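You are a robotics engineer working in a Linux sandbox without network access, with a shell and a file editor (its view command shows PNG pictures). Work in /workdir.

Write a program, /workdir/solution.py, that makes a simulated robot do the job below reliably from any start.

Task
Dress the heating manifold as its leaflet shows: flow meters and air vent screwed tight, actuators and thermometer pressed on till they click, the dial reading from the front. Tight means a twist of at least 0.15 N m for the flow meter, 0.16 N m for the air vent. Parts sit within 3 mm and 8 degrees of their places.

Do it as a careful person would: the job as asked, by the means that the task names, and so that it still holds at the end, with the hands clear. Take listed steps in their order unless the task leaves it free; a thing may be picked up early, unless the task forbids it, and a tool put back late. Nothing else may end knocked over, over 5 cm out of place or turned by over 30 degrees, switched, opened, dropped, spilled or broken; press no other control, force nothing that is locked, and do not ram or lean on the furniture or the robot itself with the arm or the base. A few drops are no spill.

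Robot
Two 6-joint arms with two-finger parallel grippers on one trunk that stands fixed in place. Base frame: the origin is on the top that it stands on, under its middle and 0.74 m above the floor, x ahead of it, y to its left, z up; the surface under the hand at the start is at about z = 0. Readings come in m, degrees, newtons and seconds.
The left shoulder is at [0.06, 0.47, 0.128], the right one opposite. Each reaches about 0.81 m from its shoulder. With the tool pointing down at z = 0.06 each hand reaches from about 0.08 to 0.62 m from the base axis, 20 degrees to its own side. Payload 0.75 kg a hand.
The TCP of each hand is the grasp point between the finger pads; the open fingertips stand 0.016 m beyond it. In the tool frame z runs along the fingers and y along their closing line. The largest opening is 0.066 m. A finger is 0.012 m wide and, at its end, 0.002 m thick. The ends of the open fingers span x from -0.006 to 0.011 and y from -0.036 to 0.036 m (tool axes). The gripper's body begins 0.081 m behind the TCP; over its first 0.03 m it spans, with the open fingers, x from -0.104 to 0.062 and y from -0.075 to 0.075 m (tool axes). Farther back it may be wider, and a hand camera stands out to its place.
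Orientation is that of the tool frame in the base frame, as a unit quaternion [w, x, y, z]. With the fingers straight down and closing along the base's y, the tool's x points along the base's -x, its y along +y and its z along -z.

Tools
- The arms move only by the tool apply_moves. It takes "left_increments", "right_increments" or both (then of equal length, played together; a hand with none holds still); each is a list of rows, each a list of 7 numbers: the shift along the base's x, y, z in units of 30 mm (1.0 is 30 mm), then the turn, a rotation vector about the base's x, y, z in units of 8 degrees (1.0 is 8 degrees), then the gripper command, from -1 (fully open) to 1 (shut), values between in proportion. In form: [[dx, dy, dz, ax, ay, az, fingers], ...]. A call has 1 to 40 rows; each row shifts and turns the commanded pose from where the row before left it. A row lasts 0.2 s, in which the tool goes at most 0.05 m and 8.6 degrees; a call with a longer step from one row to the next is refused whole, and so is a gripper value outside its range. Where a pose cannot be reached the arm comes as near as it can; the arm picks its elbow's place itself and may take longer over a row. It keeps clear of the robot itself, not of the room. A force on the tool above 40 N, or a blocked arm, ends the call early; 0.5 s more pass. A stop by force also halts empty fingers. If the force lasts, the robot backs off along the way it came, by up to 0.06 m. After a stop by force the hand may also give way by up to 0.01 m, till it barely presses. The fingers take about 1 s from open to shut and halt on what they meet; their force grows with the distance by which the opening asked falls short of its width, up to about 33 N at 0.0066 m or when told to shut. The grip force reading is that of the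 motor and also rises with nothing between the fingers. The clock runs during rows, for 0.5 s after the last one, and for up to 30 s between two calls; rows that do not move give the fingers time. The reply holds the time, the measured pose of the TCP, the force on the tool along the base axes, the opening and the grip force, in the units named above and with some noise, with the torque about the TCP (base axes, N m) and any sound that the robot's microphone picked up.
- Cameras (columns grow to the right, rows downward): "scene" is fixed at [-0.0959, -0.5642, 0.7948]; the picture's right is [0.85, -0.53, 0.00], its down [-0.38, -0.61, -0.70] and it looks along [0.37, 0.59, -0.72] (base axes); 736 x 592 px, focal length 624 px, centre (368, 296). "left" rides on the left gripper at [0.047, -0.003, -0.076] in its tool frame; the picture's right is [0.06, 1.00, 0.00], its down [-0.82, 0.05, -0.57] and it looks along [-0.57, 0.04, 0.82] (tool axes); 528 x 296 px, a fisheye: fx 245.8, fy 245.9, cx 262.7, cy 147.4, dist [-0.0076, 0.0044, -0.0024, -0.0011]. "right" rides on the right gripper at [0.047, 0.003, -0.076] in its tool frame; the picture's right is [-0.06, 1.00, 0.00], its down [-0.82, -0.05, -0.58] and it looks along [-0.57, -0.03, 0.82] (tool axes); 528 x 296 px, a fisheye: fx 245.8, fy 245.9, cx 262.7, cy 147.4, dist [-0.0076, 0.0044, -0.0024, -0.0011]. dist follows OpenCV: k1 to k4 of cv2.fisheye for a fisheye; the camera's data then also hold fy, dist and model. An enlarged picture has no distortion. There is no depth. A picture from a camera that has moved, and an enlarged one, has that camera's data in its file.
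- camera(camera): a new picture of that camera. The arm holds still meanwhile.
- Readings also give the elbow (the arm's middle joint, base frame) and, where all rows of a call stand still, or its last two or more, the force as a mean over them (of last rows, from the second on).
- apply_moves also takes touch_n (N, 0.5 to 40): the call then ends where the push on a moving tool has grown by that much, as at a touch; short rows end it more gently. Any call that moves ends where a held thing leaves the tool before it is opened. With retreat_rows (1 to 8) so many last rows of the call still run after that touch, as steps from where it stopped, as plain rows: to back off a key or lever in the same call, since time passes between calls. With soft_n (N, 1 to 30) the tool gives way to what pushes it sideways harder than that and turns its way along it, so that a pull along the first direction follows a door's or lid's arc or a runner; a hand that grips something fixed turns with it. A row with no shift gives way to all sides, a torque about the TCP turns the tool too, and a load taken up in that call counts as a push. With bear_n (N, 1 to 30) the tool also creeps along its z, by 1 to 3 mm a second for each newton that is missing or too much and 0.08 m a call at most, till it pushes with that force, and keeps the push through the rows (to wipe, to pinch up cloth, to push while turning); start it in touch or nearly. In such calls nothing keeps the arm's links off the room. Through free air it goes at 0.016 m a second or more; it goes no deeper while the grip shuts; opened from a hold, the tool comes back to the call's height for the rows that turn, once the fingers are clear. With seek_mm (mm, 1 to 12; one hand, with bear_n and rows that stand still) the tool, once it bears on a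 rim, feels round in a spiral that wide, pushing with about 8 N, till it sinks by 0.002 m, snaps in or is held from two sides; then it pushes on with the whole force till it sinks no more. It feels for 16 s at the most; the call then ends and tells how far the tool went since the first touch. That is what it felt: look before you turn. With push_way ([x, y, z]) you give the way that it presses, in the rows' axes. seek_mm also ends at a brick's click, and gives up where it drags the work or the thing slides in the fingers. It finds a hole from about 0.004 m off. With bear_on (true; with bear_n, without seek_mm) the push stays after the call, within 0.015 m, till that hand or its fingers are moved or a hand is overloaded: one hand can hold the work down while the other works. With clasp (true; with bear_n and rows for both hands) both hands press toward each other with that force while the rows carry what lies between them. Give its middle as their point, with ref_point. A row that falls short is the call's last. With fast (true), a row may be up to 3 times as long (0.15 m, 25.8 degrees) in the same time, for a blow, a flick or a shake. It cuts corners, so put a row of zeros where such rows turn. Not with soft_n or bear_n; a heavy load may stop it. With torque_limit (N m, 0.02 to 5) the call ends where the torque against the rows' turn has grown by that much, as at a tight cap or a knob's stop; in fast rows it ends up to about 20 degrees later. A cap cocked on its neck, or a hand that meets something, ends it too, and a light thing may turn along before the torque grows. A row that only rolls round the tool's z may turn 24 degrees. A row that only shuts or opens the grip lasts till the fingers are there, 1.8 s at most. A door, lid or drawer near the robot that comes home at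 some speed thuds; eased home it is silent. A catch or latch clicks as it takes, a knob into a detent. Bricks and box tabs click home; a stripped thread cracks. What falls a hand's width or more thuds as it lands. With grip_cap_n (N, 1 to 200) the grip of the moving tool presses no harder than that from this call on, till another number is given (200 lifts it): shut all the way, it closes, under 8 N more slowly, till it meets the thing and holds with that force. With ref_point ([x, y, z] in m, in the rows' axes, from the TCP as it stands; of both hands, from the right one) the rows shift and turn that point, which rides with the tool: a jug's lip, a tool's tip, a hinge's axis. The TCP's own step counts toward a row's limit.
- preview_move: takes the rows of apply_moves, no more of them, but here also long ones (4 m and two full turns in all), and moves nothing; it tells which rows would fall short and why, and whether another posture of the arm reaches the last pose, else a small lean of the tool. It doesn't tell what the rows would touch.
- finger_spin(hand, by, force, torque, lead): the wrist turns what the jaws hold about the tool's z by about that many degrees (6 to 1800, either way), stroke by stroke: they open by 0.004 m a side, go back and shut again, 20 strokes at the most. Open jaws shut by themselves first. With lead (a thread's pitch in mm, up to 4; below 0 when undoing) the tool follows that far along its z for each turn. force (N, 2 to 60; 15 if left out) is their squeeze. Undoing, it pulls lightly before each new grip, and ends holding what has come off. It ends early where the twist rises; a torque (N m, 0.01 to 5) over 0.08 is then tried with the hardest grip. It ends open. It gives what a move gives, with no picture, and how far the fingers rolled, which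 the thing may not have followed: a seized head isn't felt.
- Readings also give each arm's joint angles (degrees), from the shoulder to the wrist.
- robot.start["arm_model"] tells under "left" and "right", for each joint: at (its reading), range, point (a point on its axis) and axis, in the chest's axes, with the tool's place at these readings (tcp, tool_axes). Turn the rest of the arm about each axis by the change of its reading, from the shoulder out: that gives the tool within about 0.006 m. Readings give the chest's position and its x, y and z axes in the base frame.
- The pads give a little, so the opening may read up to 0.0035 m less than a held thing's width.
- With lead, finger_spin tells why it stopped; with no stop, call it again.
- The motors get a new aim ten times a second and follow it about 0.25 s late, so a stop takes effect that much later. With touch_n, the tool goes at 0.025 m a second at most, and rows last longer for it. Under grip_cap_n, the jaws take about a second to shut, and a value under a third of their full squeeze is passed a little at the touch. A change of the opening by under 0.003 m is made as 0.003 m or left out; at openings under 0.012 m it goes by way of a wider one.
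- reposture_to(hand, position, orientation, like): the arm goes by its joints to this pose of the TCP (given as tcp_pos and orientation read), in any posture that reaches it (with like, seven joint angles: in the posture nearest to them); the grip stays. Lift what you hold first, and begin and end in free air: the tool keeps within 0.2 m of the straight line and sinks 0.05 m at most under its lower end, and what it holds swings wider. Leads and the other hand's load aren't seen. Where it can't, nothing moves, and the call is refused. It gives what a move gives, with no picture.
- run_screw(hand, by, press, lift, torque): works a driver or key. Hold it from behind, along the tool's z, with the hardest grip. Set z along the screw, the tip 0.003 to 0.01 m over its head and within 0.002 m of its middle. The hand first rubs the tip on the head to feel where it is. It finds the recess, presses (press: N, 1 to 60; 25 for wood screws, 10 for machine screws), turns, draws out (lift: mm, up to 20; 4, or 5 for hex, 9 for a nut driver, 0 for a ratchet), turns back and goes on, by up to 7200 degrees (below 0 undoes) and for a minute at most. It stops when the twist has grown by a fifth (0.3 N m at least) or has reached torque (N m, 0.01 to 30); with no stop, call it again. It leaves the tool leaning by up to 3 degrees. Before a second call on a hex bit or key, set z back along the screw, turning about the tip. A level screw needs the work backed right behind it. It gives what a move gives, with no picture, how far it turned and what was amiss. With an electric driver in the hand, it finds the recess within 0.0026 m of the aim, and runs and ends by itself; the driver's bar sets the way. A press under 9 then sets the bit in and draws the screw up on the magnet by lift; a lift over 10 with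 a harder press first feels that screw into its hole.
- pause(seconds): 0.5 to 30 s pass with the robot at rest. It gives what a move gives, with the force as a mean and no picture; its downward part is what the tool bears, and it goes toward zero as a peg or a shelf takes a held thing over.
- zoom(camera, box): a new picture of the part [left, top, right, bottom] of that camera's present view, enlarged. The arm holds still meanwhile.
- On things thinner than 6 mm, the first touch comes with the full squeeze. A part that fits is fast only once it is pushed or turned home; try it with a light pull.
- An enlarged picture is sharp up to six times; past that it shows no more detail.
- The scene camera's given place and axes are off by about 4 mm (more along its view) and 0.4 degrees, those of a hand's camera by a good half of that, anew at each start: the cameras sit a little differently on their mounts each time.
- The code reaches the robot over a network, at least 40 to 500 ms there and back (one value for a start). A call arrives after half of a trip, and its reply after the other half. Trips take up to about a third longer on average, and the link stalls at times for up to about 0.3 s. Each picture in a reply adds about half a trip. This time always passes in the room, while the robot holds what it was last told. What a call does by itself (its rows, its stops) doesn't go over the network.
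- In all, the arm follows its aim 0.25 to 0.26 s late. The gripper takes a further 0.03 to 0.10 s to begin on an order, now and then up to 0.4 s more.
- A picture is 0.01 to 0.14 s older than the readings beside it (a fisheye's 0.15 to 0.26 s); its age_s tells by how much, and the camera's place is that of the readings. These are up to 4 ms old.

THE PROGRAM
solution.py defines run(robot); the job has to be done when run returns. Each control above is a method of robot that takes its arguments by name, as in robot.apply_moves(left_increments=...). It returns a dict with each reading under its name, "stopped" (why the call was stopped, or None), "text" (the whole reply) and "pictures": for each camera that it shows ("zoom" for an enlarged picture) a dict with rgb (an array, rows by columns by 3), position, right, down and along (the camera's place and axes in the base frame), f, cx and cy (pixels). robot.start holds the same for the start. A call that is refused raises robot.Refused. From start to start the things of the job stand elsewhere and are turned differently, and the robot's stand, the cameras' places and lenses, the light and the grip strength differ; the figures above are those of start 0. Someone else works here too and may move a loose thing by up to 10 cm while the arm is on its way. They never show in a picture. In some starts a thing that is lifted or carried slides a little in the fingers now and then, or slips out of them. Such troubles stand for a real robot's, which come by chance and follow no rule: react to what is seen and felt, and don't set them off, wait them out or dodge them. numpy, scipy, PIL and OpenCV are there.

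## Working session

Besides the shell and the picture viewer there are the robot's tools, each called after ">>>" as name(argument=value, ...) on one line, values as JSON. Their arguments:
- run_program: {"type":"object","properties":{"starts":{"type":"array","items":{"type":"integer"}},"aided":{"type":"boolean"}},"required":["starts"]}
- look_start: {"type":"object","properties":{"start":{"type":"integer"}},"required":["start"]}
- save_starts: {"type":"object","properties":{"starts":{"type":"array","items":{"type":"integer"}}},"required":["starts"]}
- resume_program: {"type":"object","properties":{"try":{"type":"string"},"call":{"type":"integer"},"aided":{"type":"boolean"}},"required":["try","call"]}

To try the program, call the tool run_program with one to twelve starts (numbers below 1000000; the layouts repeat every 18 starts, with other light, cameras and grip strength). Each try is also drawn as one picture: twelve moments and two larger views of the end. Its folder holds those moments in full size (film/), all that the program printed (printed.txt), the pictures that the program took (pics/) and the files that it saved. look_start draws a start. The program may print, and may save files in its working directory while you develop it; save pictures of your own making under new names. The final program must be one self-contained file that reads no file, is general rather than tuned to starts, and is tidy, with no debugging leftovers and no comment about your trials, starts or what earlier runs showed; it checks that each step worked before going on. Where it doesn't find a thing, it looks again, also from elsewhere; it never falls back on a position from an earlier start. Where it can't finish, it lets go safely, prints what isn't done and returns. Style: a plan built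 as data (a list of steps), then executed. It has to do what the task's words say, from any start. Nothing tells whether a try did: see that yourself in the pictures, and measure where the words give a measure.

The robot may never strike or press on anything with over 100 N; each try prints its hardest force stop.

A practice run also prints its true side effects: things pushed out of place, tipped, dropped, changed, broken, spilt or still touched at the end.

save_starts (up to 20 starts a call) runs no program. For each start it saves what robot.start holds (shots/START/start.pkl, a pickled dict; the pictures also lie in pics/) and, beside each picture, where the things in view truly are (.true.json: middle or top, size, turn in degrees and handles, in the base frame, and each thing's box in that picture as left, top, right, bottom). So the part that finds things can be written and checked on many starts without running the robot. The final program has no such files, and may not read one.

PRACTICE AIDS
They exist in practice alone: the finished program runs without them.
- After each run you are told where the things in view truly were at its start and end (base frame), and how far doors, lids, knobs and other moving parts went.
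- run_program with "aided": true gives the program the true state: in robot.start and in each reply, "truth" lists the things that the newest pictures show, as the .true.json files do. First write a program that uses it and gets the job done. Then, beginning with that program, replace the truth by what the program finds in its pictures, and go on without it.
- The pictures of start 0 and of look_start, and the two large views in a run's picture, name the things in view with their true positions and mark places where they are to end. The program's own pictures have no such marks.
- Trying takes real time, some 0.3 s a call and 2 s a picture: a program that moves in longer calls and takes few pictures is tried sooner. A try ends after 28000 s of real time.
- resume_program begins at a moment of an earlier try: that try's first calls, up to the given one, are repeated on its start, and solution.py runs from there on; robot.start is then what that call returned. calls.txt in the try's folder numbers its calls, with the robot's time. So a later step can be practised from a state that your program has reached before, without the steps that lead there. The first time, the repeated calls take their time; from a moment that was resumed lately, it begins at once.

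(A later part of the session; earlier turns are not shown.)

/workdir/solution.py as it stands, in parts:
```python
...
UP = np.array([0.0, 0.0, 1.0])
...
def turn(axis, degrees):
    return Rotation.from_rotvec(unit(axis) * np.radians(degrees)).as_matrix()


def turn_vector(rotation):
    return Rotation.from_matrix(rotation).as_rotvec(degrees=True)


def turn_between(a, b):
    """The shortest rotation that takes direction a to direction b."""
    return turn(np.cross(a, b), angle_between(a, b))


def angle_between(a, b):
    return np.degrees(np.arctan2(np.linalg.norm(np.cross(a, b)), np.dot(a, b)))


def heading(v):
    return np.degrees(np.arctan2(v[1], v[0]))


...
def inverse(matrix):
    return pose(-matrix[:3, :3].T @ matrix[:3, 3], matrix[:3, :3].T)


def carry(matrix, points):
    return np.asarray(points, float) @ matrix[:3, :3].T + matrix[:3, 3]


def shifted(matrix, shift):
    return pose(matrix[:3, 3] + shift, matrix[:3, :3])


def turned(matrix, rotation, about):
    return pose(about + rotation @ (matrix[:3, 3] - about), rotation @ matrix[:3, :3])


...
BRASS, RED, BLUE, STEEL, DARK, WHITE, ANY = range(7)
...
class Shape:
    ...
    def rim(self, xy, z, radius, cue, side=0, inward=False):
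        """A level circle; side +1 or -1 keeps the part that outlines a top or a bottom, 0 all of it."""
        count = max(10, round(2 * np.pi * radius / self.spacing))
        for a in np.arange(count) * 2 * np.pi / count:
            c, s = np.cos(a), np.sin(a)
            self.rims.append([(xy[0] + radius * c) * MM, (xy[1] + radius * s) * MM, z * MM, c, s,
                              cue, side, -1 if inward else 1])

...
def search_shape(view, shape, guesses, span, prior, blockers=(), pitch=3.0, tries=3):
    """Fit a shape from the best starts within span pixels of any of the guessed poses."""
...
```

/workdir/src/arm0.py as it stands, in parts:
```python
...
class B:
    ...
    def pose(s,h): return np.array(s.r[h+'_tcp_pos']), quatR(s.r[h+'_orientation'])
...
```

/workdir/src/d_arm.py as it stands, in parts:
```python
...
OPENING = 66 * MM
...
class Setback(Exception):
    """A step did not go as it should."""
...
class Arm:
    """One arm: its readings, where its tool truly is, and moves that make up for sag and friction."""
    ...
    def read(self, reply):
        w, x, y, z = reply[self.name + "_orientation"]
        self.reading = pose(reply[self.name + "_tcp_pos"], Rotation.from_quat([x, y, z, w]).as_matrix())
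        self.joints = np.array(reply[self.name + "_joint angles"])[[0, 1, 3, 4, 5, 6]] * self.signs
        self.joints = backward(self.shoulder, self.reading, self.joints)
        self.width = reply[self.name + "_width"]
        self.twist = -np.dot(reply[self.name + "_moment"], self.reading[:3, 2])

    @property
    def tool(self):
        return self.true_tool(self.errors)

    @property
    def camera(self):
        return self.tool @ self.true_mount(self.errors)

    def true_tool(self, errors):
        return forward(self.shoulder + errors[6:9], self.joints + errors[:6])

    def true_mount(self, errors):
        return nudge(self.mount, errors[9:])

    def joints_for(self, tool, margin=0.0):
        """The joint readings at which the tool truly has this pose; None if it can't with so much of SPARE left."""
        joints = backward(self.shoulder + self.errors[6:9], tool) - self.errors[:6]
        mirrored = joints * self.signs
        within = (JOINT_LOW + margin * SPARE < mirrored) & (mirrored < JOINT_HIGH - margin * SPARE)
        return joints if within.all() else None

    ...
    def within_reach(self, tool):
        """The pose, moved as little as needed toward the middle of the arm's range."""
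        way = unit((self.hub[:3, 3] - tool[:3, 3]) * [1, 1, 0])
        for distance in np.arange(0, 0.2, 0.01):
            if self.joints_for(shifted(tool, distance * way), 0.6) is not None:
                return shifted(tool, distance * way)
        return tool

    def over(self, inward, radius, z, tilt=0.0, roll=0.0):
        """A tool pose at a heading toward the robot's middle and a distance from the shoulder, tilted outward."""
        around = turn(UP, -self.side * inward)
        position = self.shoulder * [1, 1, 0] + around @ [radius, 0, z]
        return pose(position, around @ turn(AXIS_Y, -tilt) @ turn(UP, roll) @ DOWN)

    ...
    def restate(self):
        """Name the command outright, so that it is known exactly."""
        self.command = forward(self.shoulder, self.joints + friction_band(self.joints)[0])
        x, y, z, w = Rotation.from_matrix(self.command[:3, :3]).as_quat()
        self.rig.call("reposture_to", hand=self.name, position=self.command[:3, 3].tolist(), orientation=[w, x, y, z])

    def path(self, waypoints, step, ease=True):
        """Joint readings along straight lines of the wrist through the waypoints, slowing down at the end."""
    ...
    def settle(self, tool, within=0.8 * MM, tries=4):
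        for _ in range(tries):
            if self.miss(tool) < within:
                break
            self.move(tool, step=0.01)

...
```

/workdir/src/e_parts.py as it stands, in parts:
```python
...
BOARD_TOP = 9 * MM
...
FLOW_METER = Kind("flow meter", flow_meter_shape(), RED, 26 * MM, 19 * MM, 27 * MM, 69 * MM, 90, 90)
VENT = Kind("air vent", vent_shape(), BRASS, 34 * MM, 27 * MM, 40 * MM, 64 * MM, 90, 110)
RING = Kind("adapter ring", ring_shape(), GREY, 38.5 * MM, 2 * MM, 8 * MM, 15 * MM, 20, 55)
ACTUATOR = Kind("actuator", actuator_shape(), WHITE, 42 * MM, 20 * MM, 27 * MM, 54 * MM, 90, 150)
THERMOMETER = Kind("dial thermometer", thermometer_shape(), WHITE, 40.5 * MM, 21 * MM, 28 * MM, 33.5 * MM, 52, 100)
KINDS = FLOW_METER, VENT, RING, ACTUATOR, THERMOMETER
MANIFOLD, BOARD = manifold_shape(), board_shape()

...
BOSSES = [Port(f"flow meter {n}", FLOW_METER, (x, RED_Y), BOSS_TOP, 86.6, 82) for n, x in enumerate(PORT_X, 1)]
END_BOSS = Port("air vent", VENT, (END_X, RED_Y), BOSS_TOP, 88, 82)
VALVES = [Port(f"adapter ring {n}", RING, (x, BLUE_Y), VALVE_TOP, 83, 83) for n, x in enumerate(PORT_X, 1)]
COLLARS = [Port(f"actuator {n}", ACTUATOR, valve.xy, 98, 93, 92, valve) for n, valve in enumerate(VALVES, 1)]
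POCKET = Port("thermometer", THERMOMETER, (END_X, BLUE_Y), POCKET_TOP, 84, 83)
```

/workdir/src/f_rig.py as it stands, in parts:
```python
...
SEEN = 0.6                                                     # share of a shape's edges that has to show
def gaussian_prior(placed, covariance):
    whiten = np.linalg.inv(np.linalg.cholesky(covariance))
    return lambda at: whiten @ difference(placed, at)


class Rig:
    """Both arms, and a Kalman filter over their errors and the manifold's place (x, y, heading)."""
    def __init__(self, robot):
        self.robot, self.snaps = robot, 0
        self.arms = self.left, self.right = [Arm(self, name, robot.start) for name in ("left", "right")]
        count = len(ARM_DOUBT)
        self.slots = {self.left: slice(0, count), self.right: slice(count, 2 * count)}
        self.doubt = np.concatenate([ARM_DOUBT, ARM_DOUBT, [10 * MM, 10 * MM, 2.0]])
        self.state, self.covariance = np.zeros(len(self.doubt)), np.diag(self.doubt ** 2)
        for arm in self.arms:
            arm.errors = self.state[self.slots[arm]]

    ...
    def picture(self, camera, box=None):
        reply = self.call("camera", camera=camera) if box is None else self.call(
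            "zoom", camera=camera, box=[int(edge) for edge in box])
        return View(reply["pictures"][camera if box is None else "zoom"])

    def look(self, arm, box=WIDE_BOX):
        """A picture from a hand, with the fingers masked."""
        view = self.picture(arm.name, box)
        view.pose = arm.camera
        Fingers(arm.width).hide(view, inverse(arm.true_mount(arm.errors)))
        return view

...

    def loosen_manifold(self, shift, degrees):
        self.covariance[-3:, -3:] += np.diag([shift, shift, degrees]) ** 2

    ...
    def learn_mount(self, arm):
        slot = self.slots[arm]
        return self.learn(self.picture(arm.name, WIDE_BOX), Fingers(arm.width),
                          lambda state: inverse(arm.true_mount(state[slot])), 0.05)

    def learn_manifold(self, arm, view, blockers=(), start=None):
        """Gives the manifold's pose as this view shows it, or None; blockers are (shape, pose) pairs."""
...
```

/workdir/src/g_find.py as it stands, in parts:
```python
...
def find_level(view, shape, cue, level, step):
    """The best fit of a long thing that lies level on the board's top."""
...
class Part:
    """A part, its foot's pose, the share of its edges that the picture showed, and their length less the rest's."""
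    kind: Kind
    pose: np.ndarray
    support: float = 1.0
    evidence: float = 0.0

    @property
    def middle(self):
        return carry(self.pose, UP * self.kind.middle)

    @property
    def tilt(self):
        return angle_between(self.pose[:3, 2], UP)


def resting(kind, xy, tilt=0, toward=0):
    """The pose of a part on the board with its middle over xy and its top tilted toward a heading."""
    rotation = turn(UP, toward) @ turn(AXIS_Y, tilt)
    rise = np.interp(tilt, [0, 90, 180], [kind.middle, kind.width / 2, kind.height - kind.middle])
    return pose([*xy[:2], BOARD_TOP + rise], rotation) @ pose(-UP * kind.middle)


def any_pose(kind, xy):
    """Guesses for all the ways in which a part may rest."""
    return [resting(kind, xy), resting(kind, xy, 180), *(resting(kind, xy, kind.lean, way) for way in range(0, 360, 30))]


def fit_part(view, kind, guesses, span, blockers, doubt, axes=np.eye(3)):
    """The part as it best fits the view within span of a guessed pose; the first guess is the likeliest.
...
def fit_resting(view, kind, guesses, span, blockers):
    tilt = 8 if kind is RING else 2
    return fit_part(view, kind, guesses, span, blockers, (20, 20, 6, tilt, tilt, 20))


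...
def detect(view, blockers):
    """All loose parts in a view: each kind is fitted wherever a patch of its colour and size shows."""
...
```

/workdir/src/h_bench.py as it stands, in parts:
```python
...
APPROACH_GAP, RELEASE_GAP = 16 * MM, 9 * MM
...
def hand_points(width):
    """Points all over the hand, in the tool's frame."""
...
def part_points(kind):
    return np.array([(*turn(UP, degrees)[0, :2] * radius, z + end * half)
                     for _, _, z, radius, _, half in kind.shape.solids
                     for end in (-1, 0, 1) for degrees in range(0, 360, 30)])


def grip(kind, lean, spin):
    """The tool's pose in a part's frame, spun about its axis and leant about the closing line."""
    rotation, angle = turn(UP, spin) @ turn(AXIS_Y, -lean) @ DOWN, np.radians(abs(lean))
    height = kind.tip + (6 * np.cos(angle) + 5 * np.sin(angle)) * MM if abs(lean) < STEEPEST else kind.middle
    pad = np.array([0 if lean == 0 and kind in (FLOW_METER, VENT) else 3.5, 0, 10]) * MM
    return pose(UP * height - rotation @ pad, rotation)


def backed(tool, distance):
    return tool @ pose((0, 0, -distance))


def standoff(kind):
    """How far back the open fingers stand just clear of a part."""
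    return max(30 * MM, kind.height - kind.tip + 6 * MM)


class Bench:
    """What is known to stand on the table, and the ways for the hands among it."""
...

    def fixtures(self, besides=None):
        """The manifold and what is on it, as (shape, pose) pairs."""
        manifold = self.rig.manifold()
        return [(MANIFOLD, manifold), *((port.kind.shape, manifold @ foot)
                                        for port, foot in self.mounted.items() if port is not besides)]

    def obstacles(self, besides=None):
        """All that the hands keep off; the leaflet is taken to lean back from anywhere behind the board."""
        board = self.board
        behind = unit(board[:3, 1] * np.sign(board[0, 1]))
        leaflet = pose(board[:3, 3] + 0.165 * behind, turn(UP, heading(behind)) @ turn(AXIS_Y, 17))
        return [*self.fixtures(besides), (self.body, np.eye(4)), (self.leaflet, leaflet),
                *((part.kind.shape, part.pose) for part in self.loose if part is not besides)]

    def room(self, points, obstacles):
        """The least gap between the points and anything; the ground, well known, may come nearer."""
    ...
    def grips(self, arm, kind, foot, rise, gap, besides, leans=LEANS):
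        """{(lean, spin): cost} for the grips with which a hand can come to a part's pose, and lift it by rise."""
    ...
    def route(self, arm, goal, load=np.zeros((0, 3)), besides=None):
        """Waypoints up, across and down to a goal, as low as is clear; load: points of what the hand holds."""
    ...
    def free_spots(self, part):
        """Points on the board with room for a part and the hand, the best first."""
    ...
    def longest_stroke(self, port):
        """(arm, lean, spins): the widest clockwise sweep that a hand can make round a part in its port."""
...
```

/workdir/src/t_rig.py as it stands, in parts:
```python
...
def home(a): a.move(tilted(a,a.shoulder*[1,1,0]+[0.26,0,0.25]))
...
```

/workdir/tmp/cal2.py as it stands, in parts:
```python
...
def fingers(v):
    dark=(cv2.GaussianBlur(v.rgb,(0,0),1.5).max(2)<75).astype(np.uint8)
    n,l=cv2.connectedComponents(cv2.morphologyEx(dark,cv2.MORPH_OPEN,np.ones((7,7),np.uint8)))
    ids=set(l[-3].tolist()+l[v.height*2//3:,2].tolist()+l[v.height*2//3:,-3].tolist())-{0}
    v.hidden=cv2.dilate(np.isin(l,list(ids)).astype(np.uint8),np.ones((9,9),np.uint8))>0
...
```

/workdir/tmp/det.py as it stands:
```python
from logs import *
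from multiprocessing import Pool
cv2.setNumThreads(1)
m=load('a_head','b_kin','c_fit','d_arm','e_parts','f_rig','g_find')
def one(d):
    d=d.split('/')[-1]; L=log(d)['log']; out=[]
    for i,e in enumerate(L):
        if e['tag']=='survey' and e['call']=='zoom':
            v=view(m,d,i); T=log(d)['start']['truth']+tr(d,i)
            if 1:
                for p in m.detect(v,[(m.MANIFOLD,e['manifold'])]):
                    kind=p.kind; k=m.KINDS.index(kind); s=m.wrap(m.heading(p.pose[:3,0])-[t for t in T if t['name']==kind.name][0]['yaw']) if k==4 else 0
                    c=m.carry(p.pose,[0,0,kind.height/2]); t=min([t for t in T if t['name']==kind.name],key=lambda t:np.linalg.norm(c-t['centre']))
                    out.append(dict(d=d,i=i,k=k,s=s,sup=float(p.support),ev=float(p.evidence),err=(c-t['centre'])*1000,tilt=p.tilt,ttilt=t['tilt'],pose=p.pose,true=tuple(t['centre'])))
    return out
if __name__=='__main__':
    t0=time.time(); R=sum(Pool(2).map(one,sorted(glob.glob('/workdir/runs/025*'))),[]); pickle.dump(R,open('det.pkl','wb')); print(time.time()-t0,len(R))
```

```bash
cd /workdir && cat > src/i_steps.py <<'E'
# ---------------------------------------------------------------- the steps of the job

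OVERVIEWS = ((58, 0.28), (45, 0.25), (70, 0.3))                # degrees inward and m from a shoulder
SURVEYS = (((55, 0.4), (55, 0.24), (15, 0.3)), ((74, 0.33), (30, 0.43), (-10, 0.2), (65, 0.47), (0, 0.43), (74, 0.2)))
CALIBRATION = ((0, 0.25, 0.25, 25, 0), (7, 0.08, 0.19, 0, 50), (0, 0.03, 0.2, 15, 0))
PUSHES = {ACTUATOR: (12, 17, 22, 27), THERMOMETER: (8, 12, 16)}  # N
SNUG, TIGHT = 0.16, 0.3                                        # N m, with the thread's own friction
MOST_TURNS = 7


@dataclass
class Load:
    """A part in a hand: its pose in the tool's frame, and the tool's pose where it was taken."""
    kind: Kind
    held: np.ndarray
    origin: np.ndarray


def level(matrix):
    return pose([*matrix[:2, 3], BOARD_TOP], turn(UP, heading(matrix[:3, 0])))


def aligned(tool, load, foot):
    """The tool's pose, changed as little as needed to give its load the foot's place and axis."""
    part = tool @ load.held
    swing = turn_between(part[:3, 2], foot[:3, 2])
    if load.kind is THERMOMETER:
        twist = turn_vector(foot[:3, :3] @ (swing @ part[:3, :3]).T)
        swing = swing if np.linalg.norm(twist) > 25 else foot[:3, :3] @ part[:3, :3].T
    return shifted(turned(tool, swing, part[:3, 3]), foot[:3, 3] - part[:3, 3])


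class Fitter:
    """Looks, takes, sets in, screws and presses; each step checks its work and raises Setback if it is amiss."""

    def __init__(self, robot):
        self.rig = Rig(robot)
        self.bench = Bench(self.rig)
        self.arm, self.load, self.clicked = None, None, set()
        self.chance = np.random.default_rng(0)

    # moving about

    def park(self):
        if self.arm:
            self.go(self.arm, self.arm.rest)
            self.arm = None

    def use(self, arm):
        if arm is not self.arm:
            self.park()
        self.arm = arm

    def go(self, arm, goal, besides=None):
        self.use(arm)
        load = carry(self.load.held, part_points(self.load.kind)) if self.load else np.zeros((0, 3))
        arm.move(*self.bench.route(arm, goal, load, besides))

    def come_to(self, arm, kind, tool, gap, besides):
        """Stand with open fingers just short of a grip, and look."""
        self.go(arm, backed(tool, standoff(kind)), besides)
        arm.open_to(kind.width + gap)
        return self.rig.look(arm)

    def grasp(self, kind, tool):
        self.arm.settle(backed(tool, 0.6 * standoff(kind)), 1.2 * MM)
        self.arm.move(tool, step=0.006)
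        self.arm.settle(tool, 1.5 * MM, 2)
        self.shut_on(kind)

    def shut_on(self, kind):
        self.arm.open_to(0)
        if not self.holds(kind):
            raise Setback(f"the fingers shut to {self.arm.width / MM:.0f} mm, which is not on the {kind.name}")

    def holds(self, kind):
        return -4.5 * MM < self.arm.width - kind.width < 2.5 * MM

    def let_go(self, kind):
        self.arm.open_to(kind.width + RELEASE_GAP)
        self.load = None
        self.arm.move(self.arm.within_reach(backed(self.arm.tool, standoff(kind))), step=0.01)

    # looking

    def find_manifold(self):
        """Find the board and the manifold, from the scene camera or else from a hand."""
        for arm in self.rig.arms:
            arm.restate()
            arm.move(shifted(arm.tool, UP * max(0, 0.25 - arm.tool[2, 3])), arm.rest)
        view = self.rig.picture("scene")
        board = level(view.pose @ find_level(view, BOARD, RED, -4 * MM, 6 * MM).placed)
        fit = find_level(view, MANIFOLD, BRASS, 70 * MM, 4 * MM)
        for (inward, radius), arm in product(OVERVIEWS, self.rig.arms):
            if fit.support < 0.72:
                arm.move(arm.over(inward, radius, 0.25, 25))
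                view = self.rig.look(arm)
                fit = find_level(view, MANIFOLD, BRASS, 70 * MM, 4 * MM)
                arm.move(arm.rest)
        if fit.support < 0.72:
            raise Setback("the manifold is nowhere in sight")
        self.rig.put_manifold(view.pose @ fit.placed)
        self.bench.board_place = inverse(self.rig.manifold()) @ board

    def calibrate(self, arm):
        """Learn an arm's errors from its own fingers and from views of the manifold."""
        self.rig.learn_mount(arm)
        seen = 0
        for aside, back, z, tilt, roll in CALIBRATION:
            way = self.rig.manifold()[:3, 3] - arm.shoulder
            tool = arm.over(-arm.side * heading(way) - aside, np.hypot(*way[:2]) - back, z, tilt, roll)
            self.use(arm)
            arm.move(arm.within_reach(tool))
            view = self.rig.look(arm)
            start = None if seen else find_level(view, MANIFOLD, BRASS, 70 * MM, 4 * MM).placed
            seen += self.rig.learn_manifold(arm, view, start=start) is not None
        if seen < 2:
            raise Setback(f"the {arm.name} hand didn't get to see the manifold")

    def observe(self, view):
        """Note the loose parts that a view shows, in place of what was known there."""
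        found = detect(view, self.bench.fixtures())
        self.bench.loose = found + [part for part in self.bench.loose
                                    if all(np.linalg.norm(part.middle - new.middle) > 0.03 for new in found)]
        return found

    def see_board(self, view):
        eye = inverse(view.pose)
        guess = eye @ self.bench.board
        prior = gaussian_prior(guess, np.diag([0.03, 0.03, 0.002, 0.005, 0.005, 0.02]) ** 2)
        blockers = [(shape, eye @ where) for shape, where in self.bench.fixtures()]
        fit = search_shape(view, BOARD, [guess], 0.1 * view.f, prior, blockers)
        if fit.support > SEEN and fit.count > 40:
            self.bench.board_place = inverse(self.rig.manifold()) @ level(view.pose @ fit.placed)

    def survey(self, wanted):
        """Look over the table from one place after another, till so many of each kind are known."""
        for places, arm in product(SURVEYS, sorted(self.rig.arms, key=lambda arm: arm is not self.arm)):
            for inward, radius in places:
                if all(sum(part.kind is kind for part in self.bench.loose) >= count for kind, count in wanted.items()):
                    return
                self.go(arm, arm.within_reach(arm.over(inward, radius, 0.26, 0, self.chance.uniform(-15, 15))))
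                arm.open_to(OPENING)
                view = self.rig.look(arm)
                self.see_board(view)
                self.observe(view)

    def inspect(self, kind):
        """Look closely at the handiest loose parts of a kind, giving each one that is still there."""
        self.survey({kind: 1})
        parts = [part for part in self.bench.loose if part.kind is kind]
        for part in sorted(parts, key=lambda part: (part.setbacks, round(part.tilt / 40), -part.evidence)):
            arm, tool = self.bench.vantage(part.middle, 0.13)
            self.go(arm, tool)
            arm.open_to(OPENING)
            self.bench.loose = [other for other in self.bench.loose if other is not part]
            near = [new for new in self.observe(self.rig.look(arm))
                    if new.kind is kind and np.linalg.norm(new.middle - part.middle) < 0.12]
            if near:
                new = min(near, key=lambda new: np.linalg.norm(new.middle - part.middle))
                new.setbacks = part.setbacks + 1
                yield new

    def see_load(self, view, blockers):
        """Measure how the part sits in the fingers."""
        load, tool = self.load, self.arm.tool
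        part = fit_part(view, load.kind, [tool @ load.held], 10 * MM, blockers, (5, 1.5, 5, 2, 10, 2), tool[:3, :3])
        if part.support < 0.45:
            raise Setback(f"the {load.kind.name} doesn't show between the fingers")
        load.held = inverse(tool) @ part.pose

    def see_manifold(self, view):
        blockers = self.bench.fixtures()[1:]
        if self.load:
            blockers.append((self.load.kind.shape, self.arm.tool @ self.load.held))
        self.rig.loosen_manifold(1 * MM, 0.3)
        seen = self.rig.learn_manifold(self.arm, view, blockers)
        return self.rig.manifold() if seen is None else seen

    def see_mounted(self, port, view):
        """Check that a part stands in its port; gives the manifold's pose as the view shows it."""
        manifold = self.see_manifold(view)
        blockers = [(MANIFOLD, manifold), *self.bench.fixtures(port)[1:]]
        part = fit_part(view, port.kind, [manifold @ self.bench.mounted[port]], 8 * MM, blockers, (4, 4, 4, 4, 4, 20))
        foot = inverse(manifold) @ part.pose
        aside, above = np.linalg.norm(foot[:2, 3] / MM - port.xy), foot[2, 3] / MM - port.seat
        if part.support < 0.45 or aside > 4 or above > max(port.mouth - port.seat - 2, 5):
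            del self.bench.mounted[port]
            self.bench.loose += [part] if part.support > 0.45 else []
            raise Setback(f"the {port.name} isn't in its place")
        self.bench.mounted[port] = port.foot(port.seat + above) @ pose(rotation=turn(UP, heading(foot[:3, 0])))
        return manifold

    # taking and putting

    def stations(self, part, port):
        """Where to bring a part, with the depth it goes in by: its port, else upright, else laid toward a shoulder."""
        kind, spots = part.kind, self.bench.free_spots(part)[:10]
        if part.tilt < 45:
            yield self.rig.manifold() @ port.foot(port.rest), (port.mouth - port.rest) * MM, port
        if kind in STEMMED:
            yield from ((foot, 20 * MM, None) for owner, foot in self.bench.holders if owner is kind)
        else:
            yield from ((resting(kind, spot), 0, None) for spot in spots)
        for spot in spots if part.tilt > 45 else ():
            arm = min(self.rig.arms, key=lambda arm: np.linalg.norm(arm.shoulder - spot))
            yield resting(kind, spot, 90, heading(arm.shoulder - spot) + 35 * arm.side), 0, None

    def plan_move(self, part, port):
        """The best way to move a part on: (arm, grip, grip at the station, station), or None."""
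        kind, bench = part.kind, self.bench
        takes = {arm: bench.grips(arm, kind, part.pose, 25 * MM, APPROACH_GAP, part) for arm in self.rig.arms}
        for station in self.stations(part, port):
            foot, depth, _ = station
            options = []
            for arm in self.rig.arms:
                leans = {lean for lean, _ in takes[arm]}
                puts = bench.grips(arm, kind, foot, depth + HOVER, RELEASE_GAP, part, leans)
                for (here, first), (there, second) in product(takes[arm].items(), puts.items()):
                    if here[0] == there[0]:
                        cost = first + second + 8 * (kind is THERMOMETER and here != there)
                        options.append((cost + (part.setbacks - 1) * self.chance.random(), arm, here, there))
            if options:
                _, arm, here, there = min(options, key=lambda option: option[0])
                return arm, grip(kind, *here), grip(kind, *there), station
        return None

    def take(self, arm, part, hold):
        kind = part.kind
        view = self.come_to(arm, kind, part.pose @ hold, APPROACH_GAP, part)
        seen = fit_resting(view, kind, [part.pose, *any_pose(kind, part.middle)], 10 * MM, self.bench.fixtures())
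        swing = angle_between(seen.pose[:3, 2], part.pose[:3, 2])
        if seen.evidence < kind.least_evidence / 2 or swing > 15 or np.linalg.norm(seen.middle - part.middle) > 8 * MM:
            raise Setback(f"the {kind.name} isn't where it was")
        foot = pose(seen.pose[:3, 3], turn_between(part.pose[:3, 2], seen.pose[:3, 2]) @ part.pose[:3, :3])
        self.grasp(kind, foot @ hold)
        self.load = Load(kind, inverse(arm.tool) @ seen.pose, arm.tool)
        self.bench.loose.remove(part)
        if kind in STEMMED and part.tilt < 10:
            self.bench.note_holder(kind, foot)
        arm.move(shifted(arm.tool, 25 * MM * UP), step=0.008)

    def aim(self, tool, foot, depth, port):
        """Hold the load over a station; gives the tool's pose that brings it home."""
        arm, kind = self.arm, self.load.kind
        for _ in range(4):
            view = self.rig.look(arm)
            self.see_load(view, self.bench.fixtures())
            if port:
                foot = self.see_manifold(view) @ port.foot(port.rest)
            tool = aligned(tool, self.load, foot)
            if self.bench.room(carry(tool, hand_points(kind.width)), self.bench.obstacles()) < 0:
                raise Setback(f"the {kind.name} has slid too far in the fingers")
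            hover = shifted(tool, (depth + HOVER) * UP)
            if arm.miss(hover) < 5 * MM:
                break
            arm.move(hover, step=0.01)
        return tool

    def lower(self, tool, depth):
        """Bring the load down with a light push; tells whether it went all the way."""
        arm = self.arm
        arm.move(shifted(tool, (depth + 4 * MM) * UP), step=0.005)
        arm.settle(shifted(tool, (depth + 4 * MM) * UP), 0.7 * MM)
        for left in np.linspace(max(depth - 6 * MM, 0), 0, 1 + (depth > 7 * MM)):
            arm.move(shifted(tool, left * UP), step=0.003, push=4)
            if depth and arm.tool[2, 3] - tool[2, 3] > left + 2.8 * MM:
                return False
        return True

    def put(self, hold, foot, depth, port):
        """Carry the load to a station and set it in, looking anew whenever it catches on the rim."""
        arm, tool = self.arm, foot @ hold
        self.go(arm, shifted(tool, (depth + HOVER) * UP))
        for miss in range(6):
            tool = self.aim(tool, foot, depth, port)
            aside = turn(UP, 100 * miss)[0] * min(miss // 2, 2) * 0.8 * MM
            if self.lower(shifted(tool, aside), depth):
                return tool
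            arm.move(shifted(tool, (depth + HOVER) * UP), step=0.005)
        raise Setback(f"the {self.load.kind.name} doesn't go in")

    def push_home(self, port, tool, snaps):
        """Press harder and harder till the part is heard to click."""
        for force in PUSHES[port.kind]:
            if self.rig.snaps == snaps:
                self.arm.move(tool, push=force)
        if self.rig.snaps > snaps:
            self.clicked.add(port)

    def set_in(self, port):
        """Bring a loose part to its port, by way of the table if it has to be stood up first."""
        for _ in range(5):
            moves = ((part, self.plan_move(part, port)) for part in self.inspect(port.kind))
            part, move = next(((part, move) for part, move in moves if move), (None, None))
            if move is None:
                raise Setback(f"there is no {port.kind.name} that a hand can take")
            arm, here, there, station = move
            self.take(arm, part, here)
            snaps = self.rig.snaps
            tool = self.put(there, *station)
            foot = arm.tool @ self.load.held
            if station[-1] is port:
                break
            self.bench.loose.append(Part(port.kind, foot, evidence=np.inf))
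            self.let_go(port.kind)
        else:
            raise Setback(f"the {port.kind.name} won't stand up")
        if port.kind in PUSHES:
            self.push_home(port, tool, snaps)
        arm.move(tool)
        spin = heading((inverse(self.rig.manifold()) @ foot)[:3, 0])
        self.bench.mounted[port] = port.foot(port.rest) @ pose(rotation=turn(UP, spin))
        self.let_go(port.kind)
        self.see_mounted(port, self.rig.look(arm))

    # fastening

    def stroke(self, tools, tight):
        """Turn through the poses, in small steps once the twist rises; tells whether the part came tight."""
        arm, at, snug = self.arm, 0, 0
        while at < len(tools) - 1:
            if arm.twist > SNUG:
                at, snug = at + 1, snug + 1
                arm.move(tools[at])
            else:
                stopped = arm.move(*tools[at + 1:], torque_limit=SNUG)["stopped"]
                at = min(np.argmin([arm.miss(tool) for tool in tools]) + 1, len(tools) - 1) if stopped else len(tools) - 1
                if stopped:
                    arm.move(tools[at])
            if arm.twist > tight or snug > 12:
                return True
        return False

    def screw(self, port):
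        """Screw a part that stands in its port tight, stroke by stroke."""
        kind, (arm, lean, spins) = port.kind, self.bench.longest_stroke(port)
        holds = [port.foot(port.seat + 2) @ grip(kind, lean, spin) for spin in range(spins[0], spins[-1] - 1, -5)]
        for count in range(int(MOST_TURNS * 360 / (spins[0] - spins[-1])) + 1):
            if count % 6 == 0:
                view = self.come_to(arm, kind, self.rig.manifold() @ holds[0], RELEASE_GAP, port)
                manifold = self.see_mounted(port, view)
                tools = [manifold @ hold for hold in holds]
                self.grasp(kind, tools[0])
            else:
                arm.open_to(kind.width + RELEASE_GAP)
                arm.move(*tools[-2::-1])
                arm.settle(tools[0], 1.2 * MM, 2)
                self.shut_on(kind)
            tight = self.stroke(tools, TIGHT + 0.3 * np.sin(np.radians(abs(lean))))
            if tight or count % 6 == 5:
                self.let_go(kind)
            if tight:
                self.see_mounted(port, self.rig.look(arm))
                if self.bench.mounted[port][2, 3] / MM > port.seat + 3:
                    raise Setback(f"the {port.name} binds before it is home")
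                return
        raise Setback(f"the {port.name} doesn't come tight")

    def askew(self, port):
        return heading(self.bench.mounted[port][:3, 0]) if port.kind is THERMOMETER else 0.0

    def press(self, port):
        """See that a part has clicked, and that a dial reads from the front; if not, take it again to set that right."""
        if port in self.clicked and abs(self.askew(port)) < 4:
            return
        kind, foot, options = port.kind, self.rig.manifold() @ port.foot(port.seat), []
        change = -np.clip(self.askew(port), -60, 60)
        for arm in self.rig.arms:
            ends = self.bench.grips(arm, kind, foot @ pose(rotation=turn(UP, change)), 0, RELEASE_GAP, port)
            options += [(cost + ends[key], arm, key) for key, cost in
                        self.bench.grips(arm, kind, foot, 0, RELEASE_GAP, port).items() if key in ends]
        if not options:
            raise Setback(f"no hand can press the {port.name}")
        _, arm, key = min(options, key=lambda option: option[0])
        view = self.come_to(arm, kind, foot @ grip(kind, *key), RELEASE_GAP, port)
        foot = self.see_mounted(port, view) @ port.foot(port.seat)
        self.grasp(kind, foot @ grip(kind, *key))
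        change = -np.clip(self.askew(port), -65, 65)
        tools = [foot @ grip(kind, key[0], key[1] + share * change) for share in np.linspace(0, 1, 8)]
        arm.move(*tools[1:])
        if port not in self.clicked:
            self.push_home(port, tools[-1], self.rig.snaps)
            arm.move(tools[-1])
        self.let_go(kind)
        self.see_mounted(port, self.rig.look(arm))
        if port not in self.clicked or abs(self.askew(port)) > 5:
            raise Setback(f"the {port.name} is turned askew" if port in self.clicked else f"the {port.name} didn't click")

    # after a setback

    def recover(self):
        """Put back what the hand carries, or let go of what it grips, and draw it clear."""
        arm = self.arm
        if arm is None:
            return
        arm.restate()
        if self.load and arm.width > self.load.kind.width / 3:
            load = self.load
            self.go(arm, shifted(load.origin, 25 * MM * UP))
            self.lower(load.origin, 20 * MM if load.kind in STEMMED else 0)
            self.bench.loose.append(Part(load.kind, load.origin @ load.held, setbacks=1))
        self.load = None
        if arm.fingers > 0.9:
            arm.open_to(arm.width + RELEASE_GAP)
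        if arm.tool[2, 3] < 0.17:
            arm.move(arm.within_reach(backed(arm.tool, 0.04)), step=0.01)


E
cat > src/j_plan.py <<'E'
# ---------------------------------------------------------------- the plan

TRIES = 5


@dataclass
class Step:
    """A Fitter's method and what it works on. Nothing more is done after a vital step has failed."""
    name: str
    action: object
    arguments: tuple = ()
    vital: bool = False


def preparation(fitter):
    return [Step("find the manifold", fitter.find_manifold, vital=True),
            *(Step(f"calibrate the {arm.name} arm", fitter.calibrate, (arm,), vital=True) for arm in fitter.rig.arms),
            Step("find the parts", fitter.survey, ({FLOW_METER: 3, VENT: 1, RING: 3, ACTUATOR: 3, THERMOMETER: 1},))]


def far_first(fitter, ports):
    """Ports in the order in which the arm that brings their parts doesn't reach over what it has set."""
    parts = [part.middle for part in fitter.bench.loose if part.kind is ports[0].kind] or [np.zeros(3)]
    arm = min(fitter.rig.arms, key=lambda arm: np.linalg.norm(arm.shoulder - np.mean(parts, 0)))
    return sorted(ports, key=lambda port: -np.linalg.norm((fitter.rig.manifold() @ port.foot(0))[:3, 3] - arm.shoulder))


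def leaflet(fitter):
    """The leaflet's steps, in its order."""
    screw, press = ("screw tight", fitter.screw), ("press home", fitter.press)
    steps = []
    for ports, fastening in ((BOSSES, [screw]), ([END_BOSS], [screw]), (VALVES, []), (COLLARS, [press]), ([POCKET], [press])):
        for port, (verb, action) in product(far_first(fitter, ports), [("set in", fitter.set_in), *fastening]):
            steps.append(Step(f"{verb} the {port.name}", action, (port,)))
    return steps


def attempt(fitter, step):
    """Try a step a few times, recovering after each setback; tells whether it is done."""
    for _ in range(TRIES):
        try:
            step.action(*step.arguments)
            return True
        except Setback as setback:
            print(f"{step.name}: {setback}")
        try:
            fitter.recover()
        except Setback as setback:
            print(f"recovering: {setback}")
    return False


def execute(fitter, steps):
    """Run steps in their order; gives those that aren't done."""
    undone = []
    for number, step in enumerate(steps):
        if not attempt(fitter, step):
            if step.vital or fitter.load:
                return undone + steps[number:]
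            undone.append(step)
    return undone


def run(robot):
    fitter = Fitter(robot)
    undone = execute(fitter, preparation(fitter))
    if not any(step.vital for step in undone):
        undone = execute(fitter, leaflet(fitter))
    undone += execute(fitter, [Step("draw the hands clear", fitter.park)])
    print("Not done: " + "; ".join(step.name for step in undone) if undone else "The manifold is dressed.")
E
python3 - <<'E'
s=open('/workdir/src/i_steps.py').read()
s=s.replace('''        """Bring a loose part to its port, by way of the table if it has to be stood up first."""
''','''        """Bring a loose part to its port, by way of the table if it has to be stood up first."""
        if port.needs and port.needs not in self.bench.mounted:
            self.set_in(port.needs)
''')
s=s.replace('''        """Screw a part that stands in its port tight, stroke by stroke."""
''','''        """Screw a part that stands in its port tight, stroke by stroke."""
        if port not in self.bench.mounted:
            self.set_in(port)
''')
s=s.replace('''take it again to set that right."""
''','''take it again to set that right."""
        if port not in self.bench.mounted:
            self.set_in(port)
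''')
s=s.replace("MOST_TURNS = 7\n","MOST_TURNS = 7\nHOVER = 13 * MM\n")
open('/workdir/src/i_steps.py','w').write(s)
s=open('/workdir/src/g_find.py').read()
s=s.replace("    evidence: float = 0.0\n","    evidence: float = 0.0\n    setbacks: int = 0\n")
open('/workdir/src/g_find.py','w').write(s)
s=open('/workdir/src/e_parts.py').read()
s=s.replace("MANIFOLD, BOARD =","STEMMED = FLOW_METER, VENT, THERMOMETER\nMANIFOLD, BOARD =")
open('/workdir/src/e_parts.py','w').write(s)
s=open('/workdir/src/h_bench.py').read()
s=s.replace('''    def fixtures(self''','''    def note_holder(self, kind, foot):
        """Remember the empty holder that a part with a stem was drawn from."""
        self.holders = [(kind, foot)] + [held for held in self.holders if np.linalg.norm((held[1] - foot)[:3, 3]) > 0.02]

    def fixtures(self''')
open('/workdir/src/h_bench.py','w').write(s)
s=open('/workdir/src/d_arm.py').read()
s=s.replace('''    @property
    def hub(self):''','''    @property
    def rest(self):
        return self.over(0, 0.26, 0.25)

    @property
    def hub(self):''')
open('/workdir/src/d_arm.py','w').write(s)
s=open('/workdir/src/f_rig.py').read()
s=s.replace("[10 * MM, 10 * MM, 2.0]","[20 * MM, 20 * MM, 3.0]")
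s=s.replace('''    def loosen_manifold''','''    def put_manifold(self, seen):
        self.state[-3:] = *seen[:2, 3], heading(seen[:3, 0])

    def loosen_manifold''')
open('/workdir/src/f_rig.py','w').write(s)
E
mkdir -p src/old && mv src/t[0-9]*.py src/arm0.py src/old_d_arm.txt src/t_rig.py src/old/ && ./build.sh && wc -l solution.py
cat > tmp/fake.py <<'E'
"""Kinematic dry run of the plan with truth in place of pictures."""
from logs import *
from multiprocessing import Pool
import io, contextlib, traceback
m=load('a_head','b_kin','c_fit','d_arm','e_parts','f_rig','g_find','h_bench','i_steps','j_plan')
MM=m.MM
def things(s):
    T=[]
    for f in glob.glob(f'/workdir/shots/{s}/pics/*.true.json'):
        d=json.load(open(f)); d=d['things'] if isinstance(d,dict) else d
        T+=[t for t in d if not any(u['name']==t['name'] and u['centre']==t['centre'] for u in T)]
    return T
def trial(s):
    seed=s//100; s%=100
    rng=np.random.default_rng(seed); T=things(s); out=[]
    class R: start=pickle.load(open(f'/workdir/shots/{s}/start.pkl','rb')); Refused=KeyError
    F=m.Fitter(R); rig,B=F.rig,F.bench
    M=[t for t in T if t['name']=='heating manifold'][0]; K=[t for t in T if 'board' in t['name']][0]
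    rig.state[-3:]=[*M['centre'][:2],M['yaw']]; B.board_place=m.inverse(rig.manifold())@m.pose([*K['centre'][:2],0.009],m.turn(m.UP,K['yaw']))
    for a in rig.arms: a.errors[:6]=rng.normal(0,1,6)*[1,.3,.3,2,1.3,2.5]; a.joints=a.joints_for(a.rest)
    for t in T:
        for k in m.KINDS:
            if t['name']==k.name:
                tow=rng.uniform(0,360)
                if k is m.RING: tow=180 if abs(t['centre'][0]-K['centre'][0])>0.13 else 90
                Rm=m.turn(m.UP,t['yaw']) if t['tilt']<6 else m.turn(m.UP,tow)@m.turn(m.AXIS_Y,t['tilt'])
                B.loose.append(m.Part(k,m.pose(t['centre'],Rm)@m.pose([0,0,-k.height/2]),1,100))
    if len(B.loose)<11: out.append(f'only {len(B.loose)} parts')
    def move(self,*w,step=0.04,push=0,**o):
        self.joints=self.path(w,step)[-1]; rig.snaps+=push>7; return {'stopped':None}
    m.Arm.move=move; m.Arm.restate=lambda self:None
    def open_to(self,w): self.width=w; self.fingers=1-2*w/0.066
    m.Arm.open_to=open_to
    F.shut_on=lambda k:setattr(F.arm,'width',k.width); rig.look=lambda a:None
    F.see_load=lambda v,b:None; F.see_manifold=lambda v:rig.manifold(); F.survey=lambda w:None
    def sm(port,v): B.mounted[port][2,3]=port.seat*MM; return rig.manifold()
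    F.see_mounted=sm; F.stroke=lambda tools,t:(F.arm.move(*tools),True)[1]
    v0=B.vantage; cur=[None]
    def vantage(p,d): cur[0]=[q for q in B.loose if np.allclose(q.middle,p)][0]; return v0(p,d)
    B.vantage=vantage
    def observe(v): B.loose.append(cur[0]); return [cur[0]]
    F.observe=observe; m.fit_resting=lambda v,k,g,s,b:m.Part(k,g[0],1,999)
    pm=F.plan_move
    def plan_move(part,port):
        r=pm(part,port)
        if r is None: out.append(f'{port.name[:4]}{port.name[-1]}:none'); return r
        lean=m.angle_between(r[1][:3,2],-m.UP); to='' if r[3][2] else ('>up' if r[3][0][2,2]>0.9 else '>lay')
        out.append(f'{port.name[:3]}{port.name[-1]}:{r[0].name[0]}{lean:.0f}{to}'); return r
    F.plan_move=plan_move; ls=B.longest_stroke
    def longest(port): r=ls(port); out.append(f'({r[0].name[0]}{r[1]} {r[2][0]-r[2][-1]})'); return r
    B.longest_stroke=longest; buf=io.StringIO(); t0=time.time()
    with contextlib.redirect_stdout(buf):
        try: und=m.execute(F,m.leaflet(F))
        except Exception: und=[]; print(traceback.format_exc())
    L=buf.getvalue().strip().split('\n')
    return f'{s}: {time.time()-t0:.0f}s '+' '.join(out[:34])+''.join('\n     '+l for l in list(dict.fromkeys(L))[:8] if l)+(f'\n   UNDONE {[u.name for u in und]}' if und else '')
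if __name__=='__main__':
    for r in Pool(2).imap(trial,[int(a) for a in sys.argv[1:]] or range(18)): print(r,flush=True)
E
cd tmp; export OMP_NUM_THREADS=1 OPENBLAS_NUM_THREADS=1; timeout 550 python3 fake.py 12 0
```

```text
1666 solution.py
12: 20s flo1:r24 (l0 310) flo2:r8 (l8 150) (l8 150) (l8 150) (l8 150) (l8 150) flo3:r0 (r0 310) airt:r0 (r0 310) ada3:l16 ada2:l8 ada1:l16 act3:l16 act2:l0 act1:l48>up act1:l0 ther:r0
     screw tight the flow meter 2: the left hand has no clear way to [ 0.37 -0.    0.18]
   UNDONE ['screw tight the flow meter 2']
0: 18s flo3:r16 (l0 310) flo2:r16 (l0 310) flo1:r16 (l0 310) airt:r24 (l16 100) ada3:l16 ada2:l8 ada1:l16 act3:l16 act2:l8 act1:l48>up act1:l0 ther:r0
```

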